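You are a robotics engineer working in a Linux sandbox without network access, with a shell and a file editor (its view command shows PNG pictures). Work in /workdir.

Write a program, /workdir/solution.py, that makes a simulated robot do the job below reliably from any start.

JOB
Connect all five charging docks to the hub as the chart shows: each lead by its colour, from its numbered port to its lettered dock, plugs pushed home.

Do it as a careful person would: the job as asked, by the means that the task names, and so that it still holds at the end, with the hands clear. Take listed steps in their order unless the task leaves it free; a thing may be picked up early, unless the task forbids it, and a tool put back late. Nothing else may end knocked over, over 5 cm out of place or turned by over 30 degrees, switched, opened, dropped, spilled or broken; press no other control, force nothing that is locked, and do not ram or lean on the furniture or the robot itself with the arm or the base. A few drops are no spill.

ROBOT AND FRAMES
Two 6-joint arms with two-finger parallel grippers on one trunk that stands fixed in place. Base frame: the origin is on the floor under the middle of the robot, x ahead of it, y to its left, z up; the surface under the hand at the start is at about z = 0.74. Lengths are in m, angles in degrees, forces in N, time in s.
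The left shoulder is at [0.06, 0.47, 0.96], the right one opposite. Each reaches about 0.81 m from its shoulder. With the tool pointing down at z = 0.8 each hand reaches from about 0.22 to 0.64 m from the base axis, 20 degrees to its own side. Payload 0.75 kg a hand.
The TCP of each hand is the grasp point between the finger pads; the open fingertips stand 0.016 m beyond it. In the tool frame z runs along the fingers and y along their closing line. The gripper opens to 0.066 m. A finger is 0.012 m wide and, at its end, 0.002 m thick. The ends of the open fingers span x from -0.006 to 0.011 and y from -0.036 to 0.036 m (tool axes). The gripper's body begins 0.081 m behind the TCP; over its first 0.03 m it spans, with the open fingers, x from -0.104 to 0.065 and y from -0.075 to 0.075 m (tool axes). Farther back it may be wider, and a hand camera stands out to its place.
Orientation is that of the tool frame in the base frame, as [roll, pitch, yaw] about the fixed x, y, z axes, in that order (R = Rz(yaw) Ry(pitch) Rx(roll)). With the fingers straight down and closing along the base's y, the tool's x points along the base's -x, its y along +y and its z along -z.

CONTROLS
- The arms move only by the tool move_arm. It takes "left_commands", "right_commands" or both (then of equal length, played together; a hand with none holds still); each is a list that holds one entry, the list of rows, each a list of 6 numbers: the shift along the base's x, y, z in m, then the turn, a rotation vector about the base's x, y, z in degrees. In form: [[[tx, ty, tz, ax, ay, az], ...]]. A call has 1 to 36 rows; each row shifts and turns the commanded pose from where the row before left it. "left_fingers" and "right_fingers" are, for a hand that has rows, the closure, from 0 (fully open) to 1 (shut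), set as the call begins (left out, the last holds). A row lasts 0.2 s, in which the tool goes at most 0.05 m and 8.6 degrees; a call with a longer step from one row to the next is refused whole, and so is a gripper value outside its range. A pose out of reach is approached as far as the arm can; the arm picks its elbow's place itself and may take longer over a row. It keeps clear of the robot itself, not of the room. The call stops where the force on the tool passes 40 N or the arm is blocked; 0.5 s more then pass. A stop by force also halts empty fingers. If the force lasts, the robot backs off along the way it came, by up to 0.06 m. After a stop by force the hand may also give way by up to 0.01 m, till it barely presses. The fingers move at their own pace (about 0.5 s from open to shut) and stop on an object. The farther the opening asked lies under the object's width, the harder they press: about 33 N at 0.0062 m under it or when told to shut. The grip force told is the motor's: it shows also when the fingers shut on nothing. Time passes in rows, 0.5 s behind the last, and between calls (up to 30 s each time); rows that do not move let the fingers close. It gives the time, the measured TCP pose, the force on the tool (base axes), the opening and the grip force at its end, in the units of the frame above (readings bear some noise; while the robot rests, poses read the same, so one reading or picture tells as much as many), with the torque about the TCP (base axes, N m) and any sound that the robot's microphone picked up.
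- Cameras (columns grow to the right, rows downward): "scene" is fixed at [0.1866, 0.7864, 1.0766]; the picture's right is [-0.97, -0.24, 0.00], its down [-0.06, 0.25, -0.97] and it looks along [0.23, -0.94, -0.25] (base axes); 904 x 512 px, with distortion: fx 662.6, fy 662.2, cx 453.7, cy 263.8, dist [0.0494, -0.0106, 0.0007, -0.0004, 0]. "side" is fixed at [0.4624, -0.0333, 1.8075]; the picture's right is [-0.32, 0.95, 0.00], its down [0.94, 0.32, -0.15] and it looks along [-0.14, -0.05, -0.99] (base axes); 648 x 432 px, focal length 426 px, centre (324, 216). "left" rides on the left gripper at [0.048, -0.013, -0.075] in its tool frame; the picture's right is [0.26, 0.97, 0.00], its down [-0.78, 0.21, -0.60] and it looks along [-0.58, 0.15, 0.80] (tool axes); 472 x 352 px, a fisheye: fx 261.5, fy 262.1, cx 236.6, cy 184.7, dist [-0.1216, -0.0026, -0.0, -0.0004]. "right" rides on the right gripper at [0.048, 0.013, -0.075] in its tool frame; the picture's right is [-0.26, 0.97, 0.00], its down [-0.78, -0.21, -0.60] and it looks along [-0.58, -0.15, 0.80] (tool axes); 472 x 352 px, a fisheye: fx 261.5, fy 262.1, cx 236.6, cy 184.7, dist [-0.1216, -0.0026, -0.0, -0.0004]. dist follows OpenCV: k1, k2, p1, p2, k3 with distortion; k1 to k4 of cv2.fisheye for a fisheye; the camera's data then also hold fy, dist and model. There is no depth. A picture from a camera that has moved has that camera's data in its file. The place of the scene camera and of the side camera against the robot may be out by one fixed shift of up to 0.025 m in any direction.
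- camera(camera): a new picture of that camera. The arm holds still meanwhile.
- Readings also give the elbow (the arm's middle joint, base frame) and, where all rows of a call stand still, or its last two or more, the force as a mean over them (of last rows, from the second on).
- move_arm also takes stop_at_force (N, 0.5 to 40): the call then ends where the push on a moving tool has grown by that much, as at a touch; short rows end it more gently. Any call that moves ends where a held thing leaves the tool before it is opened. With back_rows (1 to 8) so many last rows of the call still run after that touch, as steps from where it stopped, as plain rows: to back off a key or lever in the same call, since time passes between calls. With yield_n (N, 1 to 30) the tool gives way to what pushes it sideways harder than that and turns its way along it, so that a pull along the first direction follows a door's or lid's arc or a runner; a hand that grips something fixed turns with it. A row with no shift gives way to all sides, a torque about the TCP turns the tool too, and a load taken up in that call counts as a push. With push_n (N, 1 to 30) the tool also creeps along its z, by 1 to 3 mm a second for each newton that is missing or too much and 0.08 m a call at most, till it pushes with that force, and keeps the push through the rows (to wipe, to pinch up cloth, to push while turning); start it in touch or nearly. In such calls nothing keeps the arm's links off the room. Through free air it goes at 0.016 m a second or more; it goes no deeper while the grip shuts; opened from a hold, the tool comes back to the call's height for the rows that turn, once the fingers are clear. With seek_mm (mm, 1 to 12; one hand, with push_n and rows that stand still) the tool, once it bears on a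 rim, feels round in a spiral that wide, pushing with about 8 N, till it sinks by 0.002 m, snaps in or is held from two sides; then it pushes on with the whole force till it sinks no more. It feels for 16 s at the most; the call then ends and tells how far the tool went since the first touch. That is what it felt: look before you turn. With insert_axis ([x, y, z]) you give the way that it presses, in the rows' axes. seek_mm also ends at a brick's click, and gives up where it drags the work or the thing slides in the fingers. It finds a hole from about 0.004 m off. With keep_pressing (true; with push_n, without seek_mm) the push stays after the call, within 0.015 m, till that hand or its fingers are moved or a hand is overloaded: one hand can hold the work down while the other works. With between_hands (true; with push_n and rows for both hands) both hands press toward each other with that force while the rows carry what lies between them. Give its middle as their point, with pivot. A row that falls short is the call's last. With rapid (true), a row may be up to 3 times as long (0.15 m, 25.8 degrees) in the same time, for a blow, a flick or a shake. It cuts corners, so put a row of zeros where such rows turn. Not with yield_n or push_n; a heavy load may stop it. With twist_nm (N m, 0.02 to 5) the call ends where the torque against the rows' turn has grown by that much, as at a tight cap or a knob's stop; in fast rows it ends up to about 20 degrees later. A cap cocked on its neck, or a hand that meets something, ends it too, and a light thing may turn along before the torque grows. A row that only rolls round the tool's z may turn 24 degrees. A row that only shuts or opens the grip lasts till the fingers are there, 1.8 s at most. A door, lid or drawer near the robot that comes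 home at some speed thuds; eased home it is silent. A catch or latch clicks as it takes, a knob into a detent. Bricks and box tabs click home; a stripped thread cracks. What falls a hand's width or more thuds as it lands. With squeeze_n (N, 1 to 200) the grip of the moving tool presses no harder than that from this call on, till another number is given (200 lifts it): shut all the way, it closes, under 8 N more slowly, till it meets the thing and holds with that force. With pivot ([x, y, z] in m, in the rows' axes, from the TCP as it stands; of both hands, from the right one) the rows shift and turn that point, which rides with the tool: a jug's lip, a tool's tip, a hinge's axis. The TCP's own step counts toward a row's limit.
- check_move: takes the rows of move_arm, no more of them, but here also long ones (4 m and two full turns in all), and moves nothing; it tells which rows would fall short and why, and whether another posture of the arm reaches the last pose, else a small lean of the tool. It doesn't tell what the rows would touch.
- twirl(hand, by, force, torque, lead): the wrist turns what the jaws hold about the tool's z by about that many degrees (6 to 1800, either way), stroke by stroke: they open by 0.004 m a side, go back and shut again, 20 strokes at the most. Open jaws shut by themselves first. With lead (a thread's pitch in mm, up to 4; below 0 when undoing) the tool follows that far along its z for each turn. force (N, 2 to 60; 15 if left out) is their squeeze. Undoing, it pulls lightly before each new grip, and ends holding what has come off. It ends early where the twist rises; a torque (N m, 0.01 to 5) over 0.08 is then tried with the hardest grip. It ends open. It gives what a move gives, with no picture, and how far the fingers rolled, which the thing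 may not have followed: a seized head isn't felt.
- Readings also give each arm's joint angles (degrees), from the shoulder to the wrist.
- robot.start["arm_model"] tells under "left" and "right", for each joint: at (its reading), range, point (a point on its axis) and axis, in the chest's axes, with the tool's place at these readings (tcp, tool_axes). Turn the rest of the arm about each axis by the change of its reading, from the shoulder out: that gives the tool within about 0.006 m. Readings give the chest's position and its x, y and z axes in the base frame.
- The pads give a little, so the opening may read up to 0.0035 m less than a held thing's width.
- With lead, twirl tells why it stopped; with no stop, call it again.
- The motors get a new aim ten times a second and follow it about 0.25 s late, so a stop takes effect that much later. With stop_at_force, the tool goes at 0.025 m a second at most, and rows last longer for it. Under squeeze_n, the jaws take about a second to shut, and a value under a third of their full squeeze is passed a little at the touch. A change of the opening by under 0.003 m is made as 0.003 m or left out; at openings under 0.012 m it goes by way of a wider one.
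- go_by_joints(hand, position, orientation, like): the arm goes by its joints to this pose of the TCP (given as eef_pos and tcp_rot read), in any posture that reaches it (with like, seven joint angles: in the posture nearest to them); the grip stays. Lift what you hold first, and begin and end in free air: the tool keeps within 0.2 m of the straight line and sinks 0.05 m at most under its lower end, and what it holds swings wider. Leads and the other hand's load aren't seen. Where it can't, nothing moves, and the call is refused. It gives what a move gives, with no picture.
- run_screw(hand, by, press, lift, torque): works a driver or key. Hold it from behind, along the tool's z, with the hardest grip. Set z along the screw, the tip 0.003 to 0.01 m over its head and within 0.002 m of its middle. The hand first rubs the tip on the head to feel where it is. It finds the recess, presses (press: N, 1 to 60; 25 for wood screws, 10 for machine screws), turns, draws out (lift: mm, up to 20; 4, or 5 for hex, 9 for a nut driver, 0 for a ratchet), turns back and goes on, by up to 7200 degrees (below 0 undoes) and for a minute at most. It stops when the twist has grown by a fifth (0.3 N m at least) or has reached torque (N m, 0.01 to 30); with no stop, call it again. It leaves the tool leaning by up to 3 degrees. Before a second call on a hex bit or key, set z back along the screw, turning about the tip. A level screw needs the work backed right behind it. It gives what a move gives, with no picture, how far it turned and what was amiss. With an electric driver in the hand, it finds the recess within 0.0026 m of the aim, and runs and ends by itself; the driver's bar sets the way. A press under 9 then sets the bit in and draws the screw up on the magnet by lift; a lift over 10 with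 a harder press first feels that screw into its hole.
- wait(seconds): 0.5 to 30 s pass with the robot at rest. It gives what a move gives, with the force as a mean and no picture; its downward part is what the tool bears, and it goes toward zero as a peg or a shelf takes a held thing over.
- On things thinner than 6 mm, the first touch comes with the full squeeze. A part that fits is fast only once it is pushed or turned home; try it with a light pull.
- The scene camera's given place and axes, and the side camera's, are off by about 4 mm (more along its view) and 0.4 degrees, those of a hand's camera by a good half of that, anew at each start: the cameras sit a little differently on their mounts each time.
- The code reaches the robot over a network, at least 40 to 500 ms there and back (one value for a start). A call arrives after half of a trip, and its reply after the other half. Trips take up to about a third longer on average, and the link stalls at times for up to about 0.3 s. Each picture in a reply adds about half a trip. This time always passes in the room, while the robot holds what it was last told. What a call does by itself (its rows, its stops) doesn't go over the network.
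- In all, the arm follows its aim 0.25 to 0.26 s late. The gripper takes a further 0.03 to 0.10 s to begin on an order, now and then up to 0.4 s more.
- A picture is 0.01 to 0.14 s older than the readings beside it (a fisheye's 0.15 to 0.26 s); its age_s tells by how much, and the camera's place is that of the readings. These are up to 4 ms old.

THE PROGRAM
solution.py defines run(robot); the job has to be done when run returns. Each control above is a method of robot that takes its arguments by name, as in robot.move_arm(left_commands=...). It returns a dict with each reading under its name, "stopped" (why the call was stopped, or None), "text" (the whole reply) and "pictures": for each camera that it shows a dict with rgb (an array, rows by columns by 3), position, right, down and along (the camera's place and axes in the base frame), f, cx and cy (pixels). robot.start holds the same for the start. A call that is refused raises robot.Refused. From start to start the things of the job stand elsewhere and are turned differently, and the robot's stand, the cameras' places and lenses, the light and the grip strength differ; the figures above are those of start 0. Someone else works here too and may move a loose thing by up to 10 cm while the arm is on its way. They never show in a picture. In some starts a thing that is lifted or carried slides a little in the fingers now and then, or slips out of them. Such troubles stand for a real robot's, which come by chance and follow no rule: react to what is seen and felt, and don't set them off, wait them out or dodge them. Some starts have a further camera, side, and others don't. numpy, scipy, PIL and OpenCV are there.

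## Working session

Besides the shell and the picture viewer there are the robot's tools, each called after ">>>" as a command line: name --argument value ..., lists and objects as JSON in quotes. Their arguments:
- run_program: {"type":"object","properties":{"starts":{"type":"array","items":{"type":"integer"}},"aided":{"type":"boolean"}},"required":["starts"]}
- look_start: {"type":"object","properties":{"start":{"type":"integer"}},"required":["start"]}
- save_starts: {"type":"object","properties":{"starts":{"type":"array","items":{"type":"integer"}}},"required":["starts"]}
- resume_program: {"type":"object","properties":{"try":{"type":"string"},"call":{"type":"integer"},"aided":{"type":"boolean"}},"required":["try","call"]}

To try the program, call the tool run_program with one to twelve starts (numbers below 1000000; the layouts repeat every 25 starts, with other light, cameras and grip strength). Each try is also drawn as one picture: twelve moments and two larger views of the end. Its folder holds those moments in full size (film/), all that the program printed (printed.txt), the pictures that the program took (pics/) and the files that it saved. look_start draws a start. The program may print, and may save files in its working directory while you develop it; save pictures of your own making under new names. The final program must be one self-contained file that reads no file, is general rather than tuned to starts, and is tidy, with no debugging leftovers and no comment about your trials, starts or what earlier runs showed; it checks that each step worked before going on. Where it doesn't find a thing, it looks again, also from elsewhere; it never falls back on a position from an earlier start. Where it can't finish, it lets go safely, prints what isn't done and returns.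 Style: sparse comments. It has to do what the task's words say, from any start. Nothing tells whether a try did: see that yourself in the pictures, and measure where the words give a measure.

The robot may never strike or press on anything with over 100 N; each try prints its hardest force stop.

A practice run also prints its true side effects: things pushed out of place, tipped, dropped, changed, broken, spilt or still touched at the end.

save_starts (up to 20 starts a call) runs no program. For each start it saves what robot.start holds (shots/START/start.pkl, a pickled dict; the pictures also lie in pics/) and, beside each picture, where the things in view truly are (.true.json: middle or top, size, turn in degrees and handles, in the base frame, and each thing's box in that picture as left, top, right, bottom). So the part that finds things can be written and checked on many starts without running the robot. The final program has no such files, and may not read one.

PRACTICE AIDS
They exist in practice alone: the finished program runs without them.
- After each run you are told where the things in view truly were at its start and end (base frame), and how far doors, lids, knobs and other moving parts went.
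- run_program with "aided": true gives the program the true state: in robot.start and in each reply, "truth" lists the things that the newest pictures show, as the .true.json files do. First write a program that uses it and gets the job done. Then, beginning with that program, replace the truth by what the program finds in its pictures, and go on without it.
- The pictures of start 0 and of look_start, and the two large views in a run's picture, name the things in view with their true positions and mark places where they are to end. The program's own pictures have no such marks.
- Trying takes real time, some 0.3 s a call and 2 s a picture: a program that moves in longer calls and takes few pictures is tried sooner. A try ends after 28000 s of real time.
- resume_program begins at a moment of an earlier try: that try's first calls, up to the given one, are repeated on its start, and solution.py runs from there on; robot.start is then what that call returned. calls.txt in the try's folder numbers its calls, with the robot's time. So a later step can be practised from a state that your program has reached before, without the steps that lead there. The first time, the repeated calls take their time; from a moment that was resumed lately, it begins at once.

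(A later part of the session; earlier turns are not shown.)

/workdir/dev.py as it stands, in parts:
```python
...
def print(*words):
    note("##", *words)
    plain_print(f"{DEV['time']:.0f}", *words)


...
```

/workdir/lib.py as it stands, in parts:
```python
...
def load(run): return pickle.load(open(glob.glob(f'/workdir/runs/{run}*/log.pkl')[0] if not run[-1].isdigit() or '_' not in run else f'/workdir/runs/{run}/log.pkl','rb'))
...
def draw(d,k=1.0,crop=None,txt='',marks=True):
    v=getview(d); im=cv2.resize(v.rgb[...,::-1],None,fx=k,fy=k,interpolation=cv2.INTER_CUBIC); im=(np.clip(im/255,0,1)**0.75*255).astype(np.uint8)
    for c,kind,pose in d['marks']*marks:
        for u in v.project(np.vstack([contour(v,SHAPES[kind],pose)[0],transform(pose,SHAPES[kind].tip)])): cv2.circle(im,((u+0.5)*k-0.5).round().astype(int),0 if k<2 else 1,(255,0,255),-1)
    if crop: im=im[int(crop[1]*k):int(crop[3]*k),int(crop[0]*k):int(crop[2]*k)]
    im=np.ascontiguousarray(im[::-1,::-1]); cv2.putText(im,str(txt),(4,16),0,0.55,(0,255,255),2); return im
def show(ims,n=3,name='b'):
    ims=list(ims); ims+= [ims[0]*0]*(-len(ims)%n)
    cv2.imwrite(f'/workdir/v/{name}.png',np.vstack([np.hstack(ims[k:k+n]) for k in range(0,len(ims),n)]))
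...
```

>>> run_program --starts '[271,269,270,273,277,278,279,280,281,283,284,286]'

```text
start 271: the program ran to its end; ended at 647 s after 484 calls; force stops 0; side effects: none; picture: runs/044_start271/film.png
truly, at the start (base frame, m): red lead middle [0.351, 0.084, 0.742]; red flat plug middle [0.465, 0.135, 0.745], turned -87.0 degrees; red round plug middle [0.47, 0.045, 0.746], turned -87.0 degrees; blue lead middle [0.315, -0.372, 0.742]; blue flat plug middle [0.422, -0.307, 0.745], turned -80.0 degrees; blue round plug middle [0.438, -0.396, 0.746], turned -80.0 degrees; yellow lead middle [0.323, -0.114, 0.742]; yellow flat plug middle [0.424, -0.04, 0.745], turned -75.0 degrees; yellow round plug middle [0.448, -0.126, 0.746], turned -75.0 degrees; green lead middle [0.379, 0.369, 0.742]; green flat plug middle [0.504, 0.356, 0.745], turned -117.0 degrees; green round plug middle [0.463, 0.275, 0.746], turned -117.0 degrees; white lead middle [0.344, -0.252, 0.742]; white flat plug middle [0.442, -0.173, 0.745], turned -72.0 degrees; white round plug middle [0.47, -0.259, 0.746], turned -72.0 degrees; docked battery middle [0.572, 0.16, 0.805], turned -90.0 degrees
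truly, at the end (base frame, m): red lead middle [0.433, 0.141, 0.759]; red flat plug middle [0.51, 0.031, 0.774], turned -90.0 degrees; red round plug middle [0.511, 0.25, 0.774], turned -90.0 degrees; blue lead middle [0.427, 0.079, 0.767]; blue flat plug middle [0.51, -0.041, 0.774], turned -91.0 degrees; blue round plug middle [0.511, 0.16, 0.774], turned -89.0 degrees; yellow lead middle [0.41, -0.055, 0.753]; yellow flat plug middle [0.51, 0.067, 0.774], turned -90.0 degrees; yellow round plug middle [0.511, -0.175, 0.774], turned -90.0 degrees; green lead middle [0.413, -0.133, 0.758]; green flat plug middle [0.511, -0.005, 0.774], turned -90.0 degrees; green round plug middle [0.511, -0.265, 0.774], turned -90.0 degrees; white lead middle [0.418, -0.215, 0.756]; white flat plug middle [0.51, -0.077, 0.774], turned -90.0 degrees; white round plug middle [0.511, -0.355, 0.774], turned -91.0 degrees; docked battery middle [0.572, -0.355, 0.805], turned -90.0 degrees
243 a cable lies across the white lead's round plug
581 the green lead's round plug is not where it was
647 calls 484 time 647.4 cpu 70.766353396

start 269: the program ran to its end; ended at 900 s after 656 calls; force stops 0; side effects: none; picture: runs/044_start269/film.png
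truly, at the start (base frame, m): red lead middle [0.282, 0.052, 0.742]; red flat plug middle [0.368, 0.143, 0.745], turned -64.0 degrees; red round plug middle [0.407, 0.062, 0.746], turned -64.0 degrees; blue lead middle [0.262, -0.239, 0.743]; blue flat plug middle [0.391, -0.219, 0.745], turned -99.0 degrees; blue round plug middle [0.361, -0.306, 0.746], turned -101.0 degrees; yellow lead middle [0.294, -0.092, 0.742]; yellow flat plug middle [0.392, -0.017, 0.745], turned -73.0 degrees; yellow round plug middle [0.419, -0.102, 0.746], turned -73.0 degrees; green lead middle [0.335, 0.27, 0.742]; green flat plug middle [0.421, 0.361, 0.745], turned -65.0 degrees; green round plug middle [0.46, 0.279, 0.746], turned -65.0 degrees; white lead middle [0.347, -0.185, 0.742]; white flat plug middle [0.465, -0.142, 0.745], turned -91.0 degrees; white round plug middle [0.463, -0.232, 0.746], turned -91.0 degrees; docked battery middle [0.572, 0.16, 0.805], turned -90.0 degrees
truly, at the end (base frame, m): red lead middle [0.431, 0.139, 0.759]; red flat plug middle [0.511, 0.031, 0.774], turned -90.0 degrees; red round plug middle [0.511, 0.25, 0.774], turned -90.0 degrees; blue lead middle [0.405, 0.056, 0.76]; blue flat plug middle [0.51, -0.041, 0.774], turned 90.0 degrees; blue round plug middle [0.511, 0.16, 0.774], turned 90.0 degrees; yellow lead middle [0.41, -0.055, 0.754]; yellow flat plug middle [0.511, 0.067, 0.774], turned -90.0 degrees; yellow round plug middle [0.511, -0.175, 0.773], turned -90.0 degrees; green lead middle [0.413, -0.135, 0.757]; green flat plug middle [0.51, -0.005, 0.774], turned -90.0 degrees; green round plug middle [0.511, -0.265, 0.774], turned -91.0 degrees; white lead middle [0.418, -0.216, 0.755]; white flat plug middle [0.51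, -0.077, 0.774], turned -89.0 degrees; white round plug middle [0.511, -0.355, 0.774], turned -90.0 degrees; docked battery middle [0.572, -0.355, 0.805], turned -90.0 degrees
329 a cable lies across the blue lead's flat plug
340       !! right hand out of reach, approached as far as the arm can: row 5 (row 5: the arm would meet the robot's body; short by 0.003 m and 0.0 degrees)
348 the right arm was stopped: out of reach
359       !! right hand out of reach, approached as far as the arm can: row 4 (row 4: the arm would meet the robot's body; short by 0.012 m and 0.0 degrees)
367 the right arm was stopped: out of reach
374       !! right hand out of reach, approached as far as the arm can: row 2 (row 2: the arm would meet the robot's body; short by 0.004 m and 0.0 degrees)
377 the right arm was stopped: out of reach
382       !! right hand out of reach, approached as far as the arm can: row 7 (row 7: the arm would meet the robot's body; short by 0.007 m and 6.0 degrees)
385 the right arm was stopped: out of reach
393       !! right hand out of reach, approached as far as the arm can: row 1 (row 1: the arm would meet the robot's body; short by 0.017 m and 1.0 degrees)
396 the right arm was stopped: out of reach
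408       !! right hand out of reach, approached as far as the arm can: row 2 (row 2: the arm would meet the robot's body; short by 0.008 m and 1.0 degrees)
411 the right arm was stopped: out of reach
421 the blue lead's flat plug has to be taken another way
431       !! right hand out of reach, approached as far as the arm can: row 4 (row 4: the arm would meet the robot's body; short by 0.009 m and 0.0 degrees)
440 the right arm was stopped: out of reach
448 the blue lead's flat plug has to be taken another way
461       !! right hand out of reach, approached as far as the arm can: row 5 (row 5: the arm would meet the robot's body; short by 0.009 m and 5.0 degrees)
464 the right arm was stopped: out of reach
472       !! right hand out of reach, approached as far as the arm can: row 3 (row 3: the arm would meet the robot's body; short by 0.003 m and 0.0 degrees)
475 the right arm was stopped: out of reach
900 calls 656 time 899.6 cpu 112.10942445

start 270: the program ran to its end; ended at 712 s after 503 calls; force stops 0; side effects: none; picture: runs/044_start270/film.png
truly, at the start (base frame, m): red lead middle [0.271, 0.132, 0.742]; red flat plug middle [0.377, 0.197, 0.745], turned -79.0 degrees; red round plug middle [0.394, 0.109, 0.746], turned -79.0 degrees; blue lead middle [0.269, -0.338, 0.742]; blue flat plug middle [0.341, -0.236, 0.745], turned -57.0 degrees; blue round plug middle [0.391, -0.311, 0.746], turned -57.0 degrees; yellow lead middle [0.331, -0.065, 0.742]; yellow flat plug middle [0.431, 0.01, 0.745], turned -74.0 degrees; yellow round plug middle [0.456, -0.077, 0.746], turned -74.0 degrees; green lead middle [0.291, 0.36, 0.742]; green flat plug middle [0.415, 0.379, 0.745], turned -102.0 degrees; green round plug middle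 [0.396, 0.291, 0.746], turned -102.0 degrees; white lead middle [0.363, -0.178, 0.742]; white flat plug middle [0.486, -0.179, 0.745], turned -108.0 degrees; white round plug middle [0.458, -0.265, 0.746], turned -108.0 degrees; docked battery middle [0.572, -0.125, 0.805], turned -90.0 degrees
truly, at the end (base frame, m): red lead middle [0.431, 0.19, 0.759]; red flat plug middle [0.51, 0.081, 0.774], turned -90.0 degrees; red round plug middle [0.511, 0.3, 0.774], turned -90.0 degrees; blue lead middle [0.426, 0.127, 0.767]; blue flat plug middle [0.51, 0.009, 0.774], turned -90.0 degrees; blue round plug middle [0.511, 0.21, 0.774], turned -90.0 degrees; yellow lead middle [0.41, -0.006, 0.753]; yellow flat plug middle [0.51, 0.117, 0.774], turned -90.0 degrees; yellow round plug middle [0.511, -0.125, 0.774], turned -90.0 degrees; green lead middle [0.413, -0.084, 0.758]; green flat plug middle [0.511, 0.045, 0.774], turned -90.0 degrees; green round plug middle [0.511, -0.215, 0.774], turned -90.0 degrees; white lead middle [0.418, -0.164, 0.757]; white flat plug middle [0.51, -0.027, 0.774], turned -90.0 degrees; white round plug middle [0.511, -0.305, 0.774], turned -90.0 degrees; docked battery middle [0.572, -0.305, 0.805], turned -90.0 degrees
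712 calls 503 time 711.5 cpu 71.525887322

start 273: the program ran to its end; ended at 617 s after 502 calls; force stops 0; side effects: none; picture: runs/044_start273/film.png
truly, at the start (base frame, m): red lead middle [0.337, 0.028, 0.742]; red flat plug middle [0.453, 0.074, 0.745], turned -89.0 degrees; red round plug middle [0.454, -0.016, 0.746], turned -89.0 degrees; blue lead middle [0.257, -0.37, 0.743]; blue flat plug middle [0.341, -0.276, 0.745], turned -64.0 degrees; blue round plug middle [0.381, -0.358, 0.746], turned -61.0 degrees; yellow lead middle [0.303, -0.111, 0.742]; yellow flat plug middle [0.422, -0.071, 0.745], turned -92.0 degrees; yellow round plug middle [0.418, -0.161, 0.746], turned -92.0 degrees; green lead middle [0.355, 0.334, 0.742]; green flat plug middle [0.478, 0.309, 0.745], turned -122.0 degrees; green round plug middle [0.43, 0.233, 0.746], turned -122.0 degrees; white lead middle [0.365, -0.354, 0.742]; white flat plug middle [0.461, -0.273, 0.745], turned -71.0 degrees; white round plug middle [0.49, -0.358, 0.746], turned -72.0 degrees; docked battery middle [0.572, 0.11, 0.805], turned -90.0 degrees
truly, at the end (base frame, m): red lead middle [0.432, 0.091, 0.758]; red flat plug middle [0.51, -0.019, 0.774], turned -90.0 degrees; red round plug middle [0.511, 0.2, 0.774], turned -90.0 degrees; blue lead middle [0.427, 0.029, 0.766]; blue flat plug middle [0.51, -0.091, 0.774], turned -90.0 degrees; blue round plug middle [0.511, 0.11, 0.773], turned -90.0 degrees; yellow lead middle [0.41, -0.106, 0.753]; yellow flat plug middle [0.51, 0.017, 0.774], turned -89.0 degrees; yellow round plug middle [0.511, -0.225, 0.773], turned -90.0 degrees; green lead middle [0.413, -0.183, 0.757]; green flat plug middle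 [0.51, -0.055, 0.774], turned -90.0 degrees; green round plug middle [0.51, -0.315, 0.773], turned -90.0 degrees; white lead middle [0.418, -0.266, 0.756]; white flat plug middle [0.51, -0.127, 0.774], turned -90.0 degrees; white round plug middle [0.511, -0.405, 0.774], turned -90.0 degrees; docked battery middle [0.572, -0.405, 0.805], turned -90.0 degrees
291 the red lead's round plug has to be taken another way
617 calls 502 time 617.4 cpu 70.158558891

start 277: the program ran to its end; ended at 603 s after 427 calls; force stops 0; side effects: none; picture: runs/044_start277/film.png
truly, at the start (base frame, m): red lead middle [0.305, 0.114, 0.742]; red flat plug middle [0.43, 0.119, 0.745], turned -109.0 degrees; red round plug middle [0.401, 0.034, 0.746], turned -109.0 degrees; blue lead middle [0.342, -0.426, 0.742]; blue flat plug middle [0.431, -0.338, 0.745], turned -67.0 degrees; blue round plug middle [0.467, -0.421, 0.746], turned -67.0 degrees; yellow lead middle [0.334, -0.073, 0.742]; yellow flat plug middle [0.444, -0.013, 0.745], turned -83.0 degrees; yellow round plug middle [0.455, -0.103, 0.746], turned -83.0 degrees; green lead middle [0.275, 0.259, 0.742]; green flat plug middle [0.397, 0.287, 0.745], turned -98.0 degrees; green round plug middle [0.384, 0.198, 0.746], turned -98.0 degrees; white lead middle [0.332, -0.268, 0.742]; white flat plug middle [0.442, -0.207, 0.745], turned -82.0 degrees; white round plug middle [0.455, -0.296, 0.746], turned -82.0 degrees; docked battery middle [0.572, 0.16, 0.805], turned -90.0 degrees
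truly, at the end (base frame, m): red lead middle [0.432, 0.141, 0.758]; red flat plug middle [0.511, 0.031, 0.774], turned -90.0 degrees; red round plug middle [0.511, 0.25, 0.774], turned -90.0 degrees; blue lead middle [0.427, 0.08, 0.768]; blue flat plug middle [0.51, -0.041, 0.774], turned -90.0 degrees; blue round plug middle [0.511, 0.16, 0.774], turned -90.0 degrees; yellow lead middle [0.41, -0.056, 0.754]; yellow flat plug middle [0.511, 0.067, 0.774], turned -90.0 degrees; yellow round plug middle [0.511, -0.175, 0.774], turned -90.0 degrees; green lead middle [0.413, -0.135, 0.757]; green flat plug middle [0.51, -0.005, 0.774], turned -90.0 degrees; green round plug middle [0.51, -0.265, 0.774], turned -90.0 degrees; white lead middle [0.418, -0.216, 0.755]; white flat plug middle [0.51, -0.077, 0.774], turned -90.0 degrees; white round plug middle [0.511, -0.355, 0.773], turned -90.0 degrees; docked battery middle [0.572, -0.355, 0.805], turned -90.0 degrees
602 calls 427 time 602.4 cpu 59.11481347

start 278: the program ran to its end; ended at 623 s after 464 calls; force stops 0; side effects: none; picture: runs/044_start278/film.png
truly, at the start (base frame, m): red lead middle [0.259, 0.095, 0.743]; red flat plug middle [0.384, 0.104, 0.745], turned -106.0 degrees; red round plug middle [0.357, 0.019, 0.746], turned -108.0 degrees; blue lead middle [0.346, -0.319, 0.744]; blue flat plug middle [0.472, -0.34, 0.745], turned -120.0 degrees; blue round plug middle [0.424, -0.414, 0.746], turned -122.0 degrees; yellow lead middle [0.357, 0.081, 0.742]; yellow flat plug middle [0.475, 0.104, 0.745], turned -104.0 degrees; yellow round plug middle [0.468, 0.014, 0.746], turned -100.0 degrees; green lead middle [0.36, 0.344, 0.742]; green flat plug middle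 [0.482, 0.375, 0.745], turned -97.0 degrees; green round plug middle [0.471, 0.286, 0.746], turned -97.0 degrees; white lead middle [0.34, -0.256, 0.742]; white flat plug middle [0.437, -0.175, 0.745], turned -72.0 degrees; white round plug middle [0.465, -0.261, 0.746], turned -73.0 degrees; docked battery middle [0.572, -0.265, 0.805], turned -90.0 degrees
truly, at the end (base frame, m): red lead middle [0.425, 0.152, 0.768]; red flat plug middle [0.51, 0.031, 0.774], turned -90.0 degrees; red round plug middle [0.511, 0.25, 0.773], turned -90.0 degrees; blue lead middle [0.426, 0.079, 0.767]; blue round plug middle [0.511, 0.16, 0.774], turned -90.0 degrees; yellow lead middle [0.41, -0.054, 0.754]; yellow flat plug middle [0.511, 0.067, 0.774], turned -90.0 degrees; yellow round plug middle [0.511, -0.175, 0.774], turned -90.0 degrees; green lead middle [0.413, -0.133, 0.758]; green flat plug middle [0.511, -0.005, 0.774], turned -90.0 degrees; green round plug middle [0.511, -0.265, 0.774], turned -90.0 degrees; white lead middle [0.418, -0.216, 0.755]; white flat plug middle [0.51, -0.077, 0.774], turned -90.0 degrees; white round plug middle [0.511, -0.355, 0.774], turned -91.0 degrees; docked battery middle [0.572, -0.355, 0.805], turned -90.0 degrees; docked battery middle [0.572, -0.265, 0.805], turned -90.0 degrees
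623 calls 464 time 623.3 cpu 68.795237603

start 279: the program ran to its end; ended at 647 s after 529 calls; force stops 0; side effects: none; picture: runs/044_start279/film.png
truly, at the start (base frame, m): red lead middle [0.347, 0.118, 0.743]; red flat plug middle [0.47, 0.145, 0.745], turned -99.0 degrees; red round plug middle [0.455, 0.056, 0.746], turned -99.0 degrees; blue lead middle [0.258, -0.325, 0.742]; blue flat plug middle [0.38, -0.317, 0.745], turned -108.0 degrees; blue round plug middle [0.358, -0.406, 0.746], turned -112.0 degrees; yellow lead middle [0.301, -0.071, 0.742]; yellow flat plug middle [0.413, -0.016, 0.745], turned -85.0 degrees; yellow round plug middle [0.421, -0.106, 0.746], turned -85.0 degrees; green lead middle [0.283, 0.158, 0.742]; green flat plug middle [0.399, 0.207, 0.745], turned -88.0 degrees; green round plug middle [0.402, 0.117, 0.746], turned -88.0 degrees; white lead middle [0.309, -0.227, 0.742]; white flat plug middle [0.411, -0.156, 0.745], turned -74.0 degrees; white round plug middle [0.434, -0.243, 0.746], turned -77.0 degrees; docked battery middle [0.572, -0.265, 0.805], turned -90.0 degrees
truly, at the end (base frame, m): red lead middle [0.425, 0.151, 0.769]; red flat plug middle [0.51, 0.031, 0.774], turned -90.0 degrees; red round plug middle [0.511, 0.25, 0.774], turned -90.0 degrees; blue lead middle [0.422, 0.07, 0.769]; blue flat plug middle [0.51, -0.041, 0.774], turned -90.0 degrees; blue round plug middle [0.511, 0.16, 0.774], turned -89.0 degrees; yellow lead middle [0.41, -0.054, 0.754]; yellow flat plug middle [0.51, 0.067, 0.774], turned -90.0 degrees; yellow round plug middle [0.511, -0.175, 0.773], turned -90.0 degrees; green lead middle [0.413, -0.135, 0.757]; green flat plug middle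 [0.51, -0.005, 0.774], turned -90.0 degrees; green round plug middle [0.511, -0.265, 0.774], turned -90.0 degrees; white lead middle [0.418, -0.216, 0.755]; white flat plug middle [0.51, -0.077, 0.774], turned -90.0 degrees; white round plug middle [0.51, -0.355, 0.773], turned -90.0 degrees; docked battery middle [0.572, -0.355, 0.805], turned -90.0 degrees
647 calls 529 time 646.6 cpu 80.336431643

start 280: the program ran to its end; ended at 796 s after 528 calls; force stops 0; side effects: none; picture: runs/044_start280/film.png
truly, at the start (base frame, m): red lead middle [0.3, 0.078, 0.742]; red flat plug middle [0.408, 0.141, 0.745], turned -81.0 degrees; red round plug middle [0.423, 0.052, 0.746], turned -81.0 degrees; blue lead middle [0.253, -0.218, 0.742]; blue flat plug middle [0.379, -0.218, 0.745], turned -111.0 degrees; blue round plug middle [0.347, -0.302, 0.746], turned -111.0 degrees; yellow lead middle [0.328, -0.074, 0.742]; yellow flat plug middle [0.429, -0.001, 0.745], turned -75.0 degrees; yellow round plug middle [0.453, -0.087, 0.746], turned -75.0 degrees; green lead middle [0.381, 0.351, 0.742]; green flat plug middle [0.506, 0.338, 0.745], turned -117.0 degrees; green round plug middle [0.466, 0.257, 0.746], turned -117.0 degrees; white lead middle [0.333, -0.181, 0.744]; white flat plug middle [0.447, -0.139, 0.745], turned -90.0 degrees; white round plug middle [0.447, -0.229, 0.746], turned -90.0 degrees; docked battery middle [0.572, 0.16, 0.805], turned -90.0 degrees
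truly, at the end (base frame, m): red lead middle [0.431, 0.139, 0.758]; red flat plug middle [0.51, 0.031, 0.774], turned -90.0 degrees; red round plug middle [0.511, 0.25, 0.773], turned -90.0 degrees; blue lead middle [0.427, 0.079, 0.767]; blue flat plug middle [0.51, -0.041, 0.774], turned -91.0 degrees; blue round plug middle [0.511, 0.16, 0.774], turned -90.0 degrees; yellow lead middle [0.41, -0.055, 0.753]; yellow flat plug middle [0.51, 0.067, 0.774], turned -90.0 degrees; yellow round plug middle [0.511, -0.175, 0.774], turned -90.0 degrees; green lead middle [0.413, -0.135, 0.757]; green flat plug middle [0.51, -0.005, 0.774], turned -90.0 degrees; green round plug middle [0.511, -0.265, 0.774], turned -90.0 degrees; white lead middle [0.419, -0.216, 0.755]; white flat plug middle [0.51, -0.078, 0.774], turned -90.0 degrees; white round plug middle [0.511, -0.355, 0.774], turned -90.0 degrees; docked battery middle [0.572, -0.355, 0.805], turned -90.0 degrees
239 the white lead's flat plug lay on a cable and needs a better grip
796 calls 528 time 795.5 cpu 76.053935104

start 281: the program ran to its end; ended at 701 s after 542 calls; force stops 0; side effects: none; picture: runs/044_start281/film.png
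truly, at the start (base frame, m): red lead middle [0.283, 0.036, 0.742]; red flat plug middle [0.366, 0.129, 0.745], turned -63.0 degrees; red round plug middle [0.407, 0.049, 0.746], turned -63.0 degrees; blue lead middle [0.33, -0.301, 0.742]; blue flat plug middle [0.453, -0.327, 0.745], turned -123.0 degrees; blue round plug middle [0.404, -0.403, 0.746], turned -123.0 degrees; yellow lead middle [0.32, -0.104, 0.742]; yellow flat plug middle [0.401, -0.009, 0.745], turned -61.0 degrees; yellow round plug middle [0.444, -0.087, 0.746], turned -61.0 degrees; green lead middle [0.323, 0.364, 0.742]; green flat plug middle [0.442, 0.327, 0.745], turned -128.0 degrees; green round plug middle [0.386, 0.256, 0.746], turned -128.0 degrees; white lead middle [0.273, -0.175, 0.743]; white flat plug middle [0.339, -0.069, 0.745], turned -53.0 degrees; white round plug middle [0.394, -0.14, 0.746], turned -53.0 degrees; docked battery middle [0.572, -0.175, 0.805], turned -90.0 degrees
truly, at the end (base frame, m): red lead middle [0.431, 0.139, 0.757]; red flat plug middle [0.51, 0.031, 0.774], turned -90.0 degrees; red round plug middle [0.51, 0.25, 0.773], turned -91.0 degrees; blue lead middle [0.426, 0.074, 0.767]; blue flat plug middle [0.51, -0.041, 0.774], turned -91.0 degrees; blue round plug middle [0.511, 0.16, 0.773], turned -89.0 degrees; yellow lead middle [0.41, -0.056, 0.753]; yellow flat plug middle [0.51, 0.067, 0.774], turned -90.0 degrees; yellow round plug middle [0.511, -0.175, 0.773], turned -90.0 degrees; green lead middle [0.413, -0.134, 0.757]; green flat plug middle [0.51, -0.005, 0.774], turned -90.0 degrees; green round plug middle [0.511, -0.265, 0.774], turned -89.0 degrees; white lead middle [0.418, -0.216, 0.756]; white flat plug middle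 [0.51, -0.077, 0.774], turned -90.0 degrees; white round plug middle [0.511, -0.355, 0.774], turned -90.0 degrees; docked battery middle [0.572, -0.355, 0.805], turned -90.0 degrees
701 calls 542 time 700.7 cpu 86.006165948

start 283: the program ran to its end; ended at 745 s after 555 calls; force stops 0; side effects: none; picture: runs/044_start283/film.png
truly, at the start (base frame, m): red lead middle [0.308, -0.056, 0.742]; red flat plug middle [0.395, 0.035, 0.745], turned -68.0 degrees; red round plug middle [0.428, -0.043, 0.746], turned -62.0 degrees; blue lead middle [0.348, -0.372, 0.742]; blue flat plug middle [0.455, -0.307, 0.745], turned -79.0 degrees; blue round plug middle [0.472, -0.395, 0.746], turned -79.0 degrees; yellow lead middle [0.342, -0.06, 0.743]; yellow flat plug middle [0.46, -0.007, 0.745], turned -91.0 degrees; yellow round plug middle [0.456, -0.099, 0.746], turned -81.0 degrees; green lead middle [0.361, 0.34, 0.742]; green flat plug middle [0.485, 0.322, 0.745], turned -119.0 degrees; green round plug middle [0.442, 0.243, 0.746], turned -119.0 degrees; white lead middle [0.289, -0.282, 0.742]; white flat plug middle [0.365, -0.183, 0.745], turned -58.0 degrees; white round plug middle [0.413, -0.259, 0.746], turned -58.0 degrees; docked battery middle [0.572, 0.16, 0.805], turned -90.0 degrees
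truly, at the end (base frame, m): red lead middle [0.433, 0.165, 0.766]; red flat plug middle [0.51, 0.031, 0.774], turned -90.0 degrees; red round plug middle [0.511, 0.25, 0.774], turned -90.0 degrees; blue lead middle [0.427, 0.079, 0.767]; blue flat plug middle [0.51, -0.041, 0.774], turned -90.0 degrees; blue round plug middle [0.511, 0.16, 0.774], turned -90.0 degrees; yellow lead middle [0.41, -0.055, 0.753]; yellow flat plug middle [0.51, 0.067, 0.774], turned -90.0 degrees; yellow round plug middle [0.511, -0.175, 0.774], turned -90.0 degrees; green lead middle [0.413, -0.134, 0.758]; green flat plug middle [0.51, -0.005, 0.774], turned -90.0 degrees; green round plug middle [0.511, -0.265, 0.774], turned -90.0 degrees; white lead middle [0.418, -0.215, 0.755]; white flat plug middle [0.51, -0.077, 0.774], turned -90.0 degrees; white round plug middle [0.51, -0.355, 0.773], turned -90.0 degrees; docked battery middle [0.572, -0.355, 0.805], turned -90.0 degrees
386 the red lead's round plug does not show from close by
745 calls 555 time 744.6 cpu 89.08807911

start 284: the program ran to its end; ended at 140 s after 79 calls; force stops 0; side effects: none; picture: runs/044_start284/film.png
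truly, at the start (base frame, m): red lead middle [0.34, -0.075, 0.742]; red flat plug middle [0.464, -0.064, 0.745], turned -106.0 degrees; red round plug middle [0.44, -0.15, 0.746], turned -108.0 degrees; blue lead middle [0.322, -0.508, 0.742]; blue flat plug middle [0.396, -0.407, 0.745], turned -57.0 degrees; blue round plug middle [0.445, -0.482, 0.746], turned -57.0 degrees; yellow lead middle [0.338, -0.136, 0.743]; yellow flat plug middle [0.458, -0.106, 0.745], turned -96.0 degrees; yellow round plug middle [0.449, -0.195, 0.746], turned -96.0 degrees; green lead middle [0.343, 0.053, 0.742]; green flat plug middle [0.422, 0.151, 0.745], turned -60.0 degrees; green round plug middle [0.467, 0.073, 0.746], turned -60.0 degrees; white lead middle [0.312, -0.276, 0.742]; white flat plug middle [0.432, -0.241, 0.745], turned -95.0 degrees; white round plug middle [0.424, -0.331, 0.746], turned -95.0 degrees; docked battery middle [0.572, 0.06, 0.805], turned -90.0 degrees
truly, at the end (base frame, m): red lead middle [0.34, -0.075, 0.742]; red flat plug middle [0.464, -0.064, 0.745], turned -106.0 degrees; red round plug middle [0.44, -0.15, 0.746], turned -108.0 degrees; blue lead middle [0.322, -0.508, 0.742]; blue flat plug middle [0.396, -0.407, 0.745], turned -57.0 degrees; blue round plug middle [0.445, -0.482, 0.746], turned -57.0 degrees; yellow lead middle [0.338, -0.136, 0.743]; yellow flat plug middle [0.458, -0.106, 0.745], turned -96.0 degrees; yellow round plug middle [0.449, -0.195, 0.746], turned -96.0 degrees; green lead middle [0.343, 0.053, 0.742]; green flat plug middle [0.422, 0.151, 0.745], turned -60.0 degrees; green round plug middle [0.467, 0.073, 0.746], turned -60.0 degrees; white lead middle [0.312, -0.276, 0.742]; white flat plug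 middle [0.432, -0.241, 0.745], turned -95.0 degrees; white round plug middle [0.424, -0.331, 0.746], turned -95.0 degrees; docked battery middle [0.572, -0.365, 0.805], turned -90.0 degrees
135 the hub, the docks and the chart could not all be made out
140 not done: the red lead's flat plug is not home
140 not done: the red lead's round plug is not home
140 not done: the yellow lead's flat plug is not home
140 not done: the yellow lead's round plug is not home
140 not done: the green lead's flat plug is not home
140 not done: the green lead's round plug is not home
140 not done: the blue lead's flat plug is not home
140 not done: the blue lead's round plug is not home
140 not done: the white lead's flat plug is not home
140 not done: the white lead's round plug is not home
140 calls 79 time 139.9 cpu 37.594411454

start 286: the program ran to its end; ended at 714 s after 590 calls; force stops 0; side effects: none; picture: runs/044_start286/film.png
truly, at the start (base frame, m): red lead middle [0.337, 0.148, 0.743]; red flat plug middle [0.459, 0.137, 0.745], turned -112.0 degrees; red round plug middle [0.424, 0.055, 0.746], turned -116.0 degrees; blue lead middle [0.262, -0.306, 0.742]; blue flat plug middle [0.351, -0.219, 0.745], turned -67.0 degrees; blue round plug middle [0.387, -0.301, 0.746], turned -67.0 degrees; yellow lead middle [0.294, -0.052, 0.742]; yellow flat plug middle [0.414, -0.02, 0.745], turned -96.0 degrees; yellow round plug middle [0.405, -0.109, 0.746], turned -96.0 degrees; green lead middle [0.354, 0.185, 0.743]; green flat plug middle [0.414, 0.295, 0.745], turned -50.0 degrees; green round plug middle [0.472, 0.226, 0.746], turned -52.0 degrees; white lead middle [0.365, -0.179, 0.744]; white flat plug middle [0.477, -0.125, 0.745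], turned -86.0 degrees; white round plug middle [0.483, -0.214, 0.746], turned -86.0 degrees; docked battery middle [0.572, -0.265, 0.805], turned -90.0 degrees
truly, at the end (base frame, m): red lead middle [0.431, 0.139, 0.758]; red flat plug middle [0.51, 0.031, 0.774], turned -90.0 degrees; red round plug middle [0.511, 0.25, 0.773], turned -89.0 degrees; blue lead middle [0.426, 0.075, 0.768]; blue flat plug middle [0.51, -0.041, 0.774], turned -90.0 degrees; blue round plug middle [0.511, 0.16, 0.774], turned -90.0 degrees; yellow lead middle [0.41, -0.055, 0.753]; yellow flat plug middle [0.51, 0.067, 0.774], turned -90.0 degrees; yellow round plug middle [0.511, -0.175, 0.774], turned -90.0 degrees; green lead middle [0.413, -0.134, 0.758]; green flat plug middle [0.51, -0.005, 0.775], turned -90.0 degrees; green round plug middle [0.511, -0.265, 0.774], turned -90.0 degrees; white lead middle [0.419, -0.216, 0.755]; white flat plug middle [0.51, -0.077, 0.774], turned -90.0 degrees; white round plug middle [0.511, -0.355, 0.773], turned -89.0 degrees; docked battery middle [0.572, -0.355, 0.805], turned -90.0 degrees
714 calls 590 time 714.2 cpu 84.817171624
```

```bash
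cd /workdir; cut -c1-160 runs/044_start284/notes.txt | head -70; sed -n '/def survey/,$p' src/g_place.py; sed -n '/def guesses/,$p' src/d_bench.py | sed -n '1,22p;58,100p'
```

```text
      [view 0 call 6 t 10 left fit 0.63]
  dock 86 0.7 9.8 0.8834662 [-0.   0.2  0. ]
  dock 86 0.7 10.5 0.9436588 [-0.   0.3  0. ]
  dock 57 0.0 0.1 0.29098722 [-0.   0.4  0. ]
  dock 46 0.1 4.9 0.081338376 [0.  0.3 0. ]
      [view 1 call 8 t 14 left fit 0.71]
swaps 0.0 (np.int64(0), np.int64(4)) 0.65575445
swaps 0.2 (np.int64(0), np.int64(1)) 0.8588514
swaps 0.3 (np.int64(2), np.int64(4)) 0.7837713
swaps 0.3 (np.int64(2), np.int64(3)) 0.8888323
      [view 2 call 10 t 17 left fit 0.58]
  dock 47 0.1 3.5 0 [0.  0.3 0. ]
      [view 3 call 12 t 21 left fit 0.59]
  dock 86 0.2 4.8 0.0883715 [0.  0.4 0. ]
  dock 64 0.1 0.1 0.4593988 [-0.   0.4  0. ]
  dock 69 0.0 0.1 0.481109 [0.  0.4 0. ]
  dock 64 0.0 0.4 0.54450804 [-0.   0.4  0. ]
      [view 4 call 14 t 24 left fit 0.59]
  dock 54 0.1 0.0 0.42228198 [0.  0.5 0. ]
  dock 64 0.1 0.0 0.47536793 [0.  0.5 0. ]
  dock 30 0.1 0.1 0 [-0.   0.4  0. ]
      [view 5 call 17 t 30 right fit 0.51]
  dock 44 0.3 2.8 0.1044091 [ 0.  -0.1  0. ]
  dock 39 0.2 0.0 0.42823732 [ 0.  -0.1  0. ]
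      [view 6 call 19 t 33 right fit 0.52]
      [view 7 call 21 t 36 right fit 0.46]
  dock 64 0.6 11.3 0.91043043 [-0.  -0.1  0. ]
  dock 70 0.1 0.4 0.5104885 [ 0.  -0.2  0. ]
  dock 58 0.2 1.4 0 [ 0.  -0.2  0. ]
      [view 8 call 23 t 40 right fit 0.41]
  dock 86 0.6 10.8 0.90541685 [-0.  -0.2  0. ]
  dock 86 0.5 11.4 0.82036835 [-0.  -0.3  0. ]
labels [74. 87. 78. 80. 69. 88. 72. 82. 43. 43. 75. 83. 61. 89. 69. 84. 73. 88. 71. 80.]
swaps 0.0 (np.int64(1), np.int64(4)) 0.8
      [view 9 call 26 t 46 left fit 0.60]
      [view 10 call 28 t 48 left fit 0.61]
      [view 11 call 30 t 52 left fit 0.62]
      [view 12 call 32 t 55 left fit 0.67]
      [view 13 call 35 t 60 right fit 0.51]
      [view 14 call 37 t 63 right fit 0.45]
      [view 15 call 39 t 67 right fit 0.46]
      [view 16 call 41 t 70 right fit 0.49]
labels [75. 86. 78. 81. 70. 88. 72. 82. 42. 44. 76. 84. 60. 91. 69. 85. 73. 88. 71. 83.]
swaps 0.0 (np.int64(1), np.int64(4)) 0.8
      [view 17 call 44 t 78 left fit 0.59]
      [view 18 call 46 t 80 left fit 0.59]
      [view 19 call 48 t 84 left fit 0.58]
      [view 20 call 50 t 87 left fit 0.61]
      [view 21 call 53 t 93 right fit 0.50]
      [view 22 call 55 t 96 right fit 0.51]
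      [view 23 call 57 t 100 right fit 0.45]
      [view 24 call 59 t 103 right fit 0.49]
labels [75. 86. 77. 80. 70. 88. 71. 82. 42. 45. 76. 84. 60. 91. 69. 85. 73. 88. 70. 81.]
swaps 0.0 (np.int64(1), np.int64(4)) 0.8
      [view 25 call 62 t 109 left fit 0.74]
      [view 26 call 64 t 112 left fit 0.71]
      [view 27 call 66 t 116 left fit 0.61]
      [view 28 call 68 t 119 left fit 0.62]
      [view 29 call 71 t 125 right fit 0.51]
      [view 30 call 73 t 128 right fit 0.52]
      [view 31 call 75 t 131 right fit 0.51]
      [view 32 call 77 t 135 right fit 0.52]
labels [75. 86. 77. 80. 70. 88. 71. 83. 40. 43. 76. 84. 60. 91. 68. 84. 73. 88. 71. 83.]
swaps 0.0 (np.int64(1), np.int64(4)) 0.8
## the hub, the docks and the chart could not all be made out
## not done: the red lead's flat plug is not home
## not done: the red lead's round plug is not home
## not done: the yellow lead's flat plug is not home
## not done: the yellow lead's round plug is not home
## not done: the green lead's flat plug is not home
    def survey(self):
        """Finds the hub and the docks, reads their labels and the chart, and gives each plug its socket."""
        for arm in self.arms:
            self.park(arm)
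            arm.mount = fit_mount(arm.picture(), arm.nominal)
        views, chart = [], None
        for ahead, aside, rise in ((0, 0, 0), (0.03, 0.06, -0.03), (-0.02, -0.05, 0.02), (0.05, 0.12, -0.05)):
            for arm in self.arms:
                for x, y, z, pitch in ((0.33, 0.06, 0.93, 35), (0.38, 0.05, 0.95, 70), (0.31, 0.05, 0.93, 20),
                                       (0.33, 0.22, 0.93, 25), (0.33, 0.38, 0.93, 20)):
                    if pitch > 60 and (chart or not self.bench.parts):
                        continue
                    self.travel(arm, tool_pose((x + ahead, (y + aside) * arm.sign, z + rise), 0, pitch * DEG))
                    view = self.look(arm)
                    if pitch > 60:
                        chart = read_chart(view, self.bench.front() + 0.135)
                    elif view.tracked:
                        self.bench.find_docks(view)
                        views.append(view)
                    if pitch < 60 and arm not in self.unseen:
                        self.chart_table(view)
            sockets = self.name_sockets(views)
            if chart and sockets:
                for plug in self.plugs:
                    plug.label = chart[plug.colour][plug.kind == Dock.KIND]  # dev
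                    plug.part, plug.offset = sockets[chart[plug.colour][plug.kind == Dock.KIND]]
                return
        raise Trouble("the hub, the docks and the chart could not all be made out")

    def name_sockets(self, views):
        """For each label its part and the socket's place on that; None while that is in doubt.

        A dock whose label fits no letter is forgotten, so that it is looked for anew.
        """
        scores, sockets = {}, {}
        for index, (part, place) in enumerate(zip(self.bench.parts, self.bench.places())):
            for number, socket in enumerate(part.SOCKETS):
                seen = [label for view in views for label in label_scores(view, part, place + socket)]
                weights = [rows * max(fit.max(), 0.01) ** 3 for fit, rows in seen]
                scores[index, number] = np.average([fit for fit, _ in seen], 0, weights) if seen else np.zeros(len(part.LABELS))
        note("labels", np.array([np.sort(s)[-2:] * 100 for s in scores.values()]).round().ravel())  # dev
        wrong = [index for (index, _), fit in scores.items() if self.bench.parts[index] is Dock and fit.max() < 0.62]
        for index in wrong[::-1]:
            self.bench.drop(index)
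        if wrong or len(self.bench.parts) <= len(Dock.LABELS):
            return None
        for part in (Hub, Dock):
            keys = [key for key in scores if self.bench.parts[key[0]] is part]
            names = assignment(np.array([scores[key] for key in keys]))
            if names is None:
                return None
            sockets.update({part.LABELS[name]: (index, part.SOCKETS[number]) for (index, number), name in zip(keys, names)})
        return sockets
    def guesses(self, view, count, tries):
        """States drawn from the filter's belief whose edges fall best on the picture's gradients."""
        by_state = self.camera(view, self.state)
        edges = self.visible(view, self.edges[~self.edges["line"]], self.places())
        if len(edges) < 6:
            return []
        edges = edges[::len(edges) // 150 + 1]
        normal = view.normals(edges["point"], edges["tangent"], edges["bright"])[1]
        root, dice = np.linalg.cholesky(self.cov), np.random.default_rng(0)
        draws = 1.3 * dice.standard_normal((tries, len(self.state)))
        for sigma, keep in ((4, 40), (2.5, 40), (1.5, 0)):
            changes = draws @ root.T
            twists, shifts = changes @ by_state.T, changes[:, 2 * self.SIZE:].reshape(len(draws), -1, 2)
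            points = edges["point"] - view.eye - twists[:, None, :3]
            points[..., :2] += shifts[:, edges["part"]]
            uv = view.pixels(points @ (Rotation.from_rotvec(twists[:, 3:]).as_matrix() @ view.pose[:3, :3]))
            order = np.argsort(-(sample(view.slopes(sigma), uv) * normal).sum((1, 2)))
            if keep:
                jitter = min(0.6, sigma / np.sqrt(uv.var(0).mean()))
                draws = np.repeat(draws[order[:keep]], 25, 0)
                draws += jitter * dice.standard_normal(draws.shape) * (np.arange(len(draws)) % 25 > 0)[:, None]
        chosen = []
            view.tracked = True
        self.camera(view, self.state)
        return view.tracked

    def add(self, part, place, spread):
        edges = part.edges()
        edges["part"] = len(self.parts)
        self.parts, self.edges = self.parts + [part], np.concatenate([self.edges, edges])
        self.state, self.cov = np.r_[self.state, place[:2]], np.pad(self.cov, (0, 2))
        self.cov[-2:, -2:] = np.diag(np.square(spread))

    def drop(self, index):
        kept = np.delete(np.arange(len(self.state)), 2 * (self.SIZE + index) + np.arange(2))
        self.state, self.cov = self.state[kept], self.cov[np.ix_(kept, kept)]
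        self.parts, self.edges = self.parts[:index] + self.parts[index + 1:], self.edges[self.edges["part"] != index]
        self.edges["part"] -= self.edges["part"] > index

    def find_hub(self, view):
        before = self.parts, self.edges, self.state, self.cov
        ahead = view.eye + 0.28 * unit(view.pose[:3, 2] * [1, 1, 0])
        self.add(Hub, ahead, (0.03, 0.08))
        if not self.track(view, 8, 12000, 0.45):
            self.parts, self.edges, self.state, self.cov = before

    def find_docks(self, view):
        """Looks along the hub's row for docks that are not known yet."""
        grid = np.mgrid[-0.03:0.031:0.005, -0.55:0.55:0.003, 0:1].reshape(3, -1).T + self.places()[0]
        edges = Dock.edges()
        points = grid[:, None] + edges["point"] + edges["radius"][:, None] * edges["bright"]
        facing = np.einsum("gei,eki->gek", view.eye - points, edges["faces"])
        uv, normal = view.normals(points.reshape(-1, 3), *(np.tile(edges[key], (len(grid), 1)) for key in ("tangent", "bright")))
        agreement = (sample(view.slopes(1.5), uv) * normal).sum(1).reshape(len(grid), -1)
        frontal = np.abs(grid[:, 1] - view.eye[1]) < 0.8 * (grid[:, 0] - view.eye[0])
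        scores = (agreement * (facing.prod(2) <= 0)).sum(1) * view.shows(grid + Dock.SOCKETS[0]) * frontal
        for _ in range(7):
            for part, place in zip(self.parts, self.places()):
                scores[np.abs(grid[:, 1] - place[1]) < part.HIGH[1] + 1.2 * Dock.HIGH[1]] = 0
            best = scores.argmax()
            if len(self.parts) > len(Dock.LABELS) or scores[best] < 4:
                return
            scores[np.abs(grid[:, 1] - grid[best, 1]) < 0.012] = 0
            before = self.parts, self.edges, self.state, self.cov
            self.add(Dock, grid[best], (0.008, 0.005))
```

```bash
cd /workdir && cat > q3.py <<'E'
exec(open('/workdir/lib.py').read())
D=load('044_start284'); print(len(D['views'])); show([draw(D['views'][i],1.0,None,i) for i in range(12)],4)
E
python3 q3.py
```

```text
33
```

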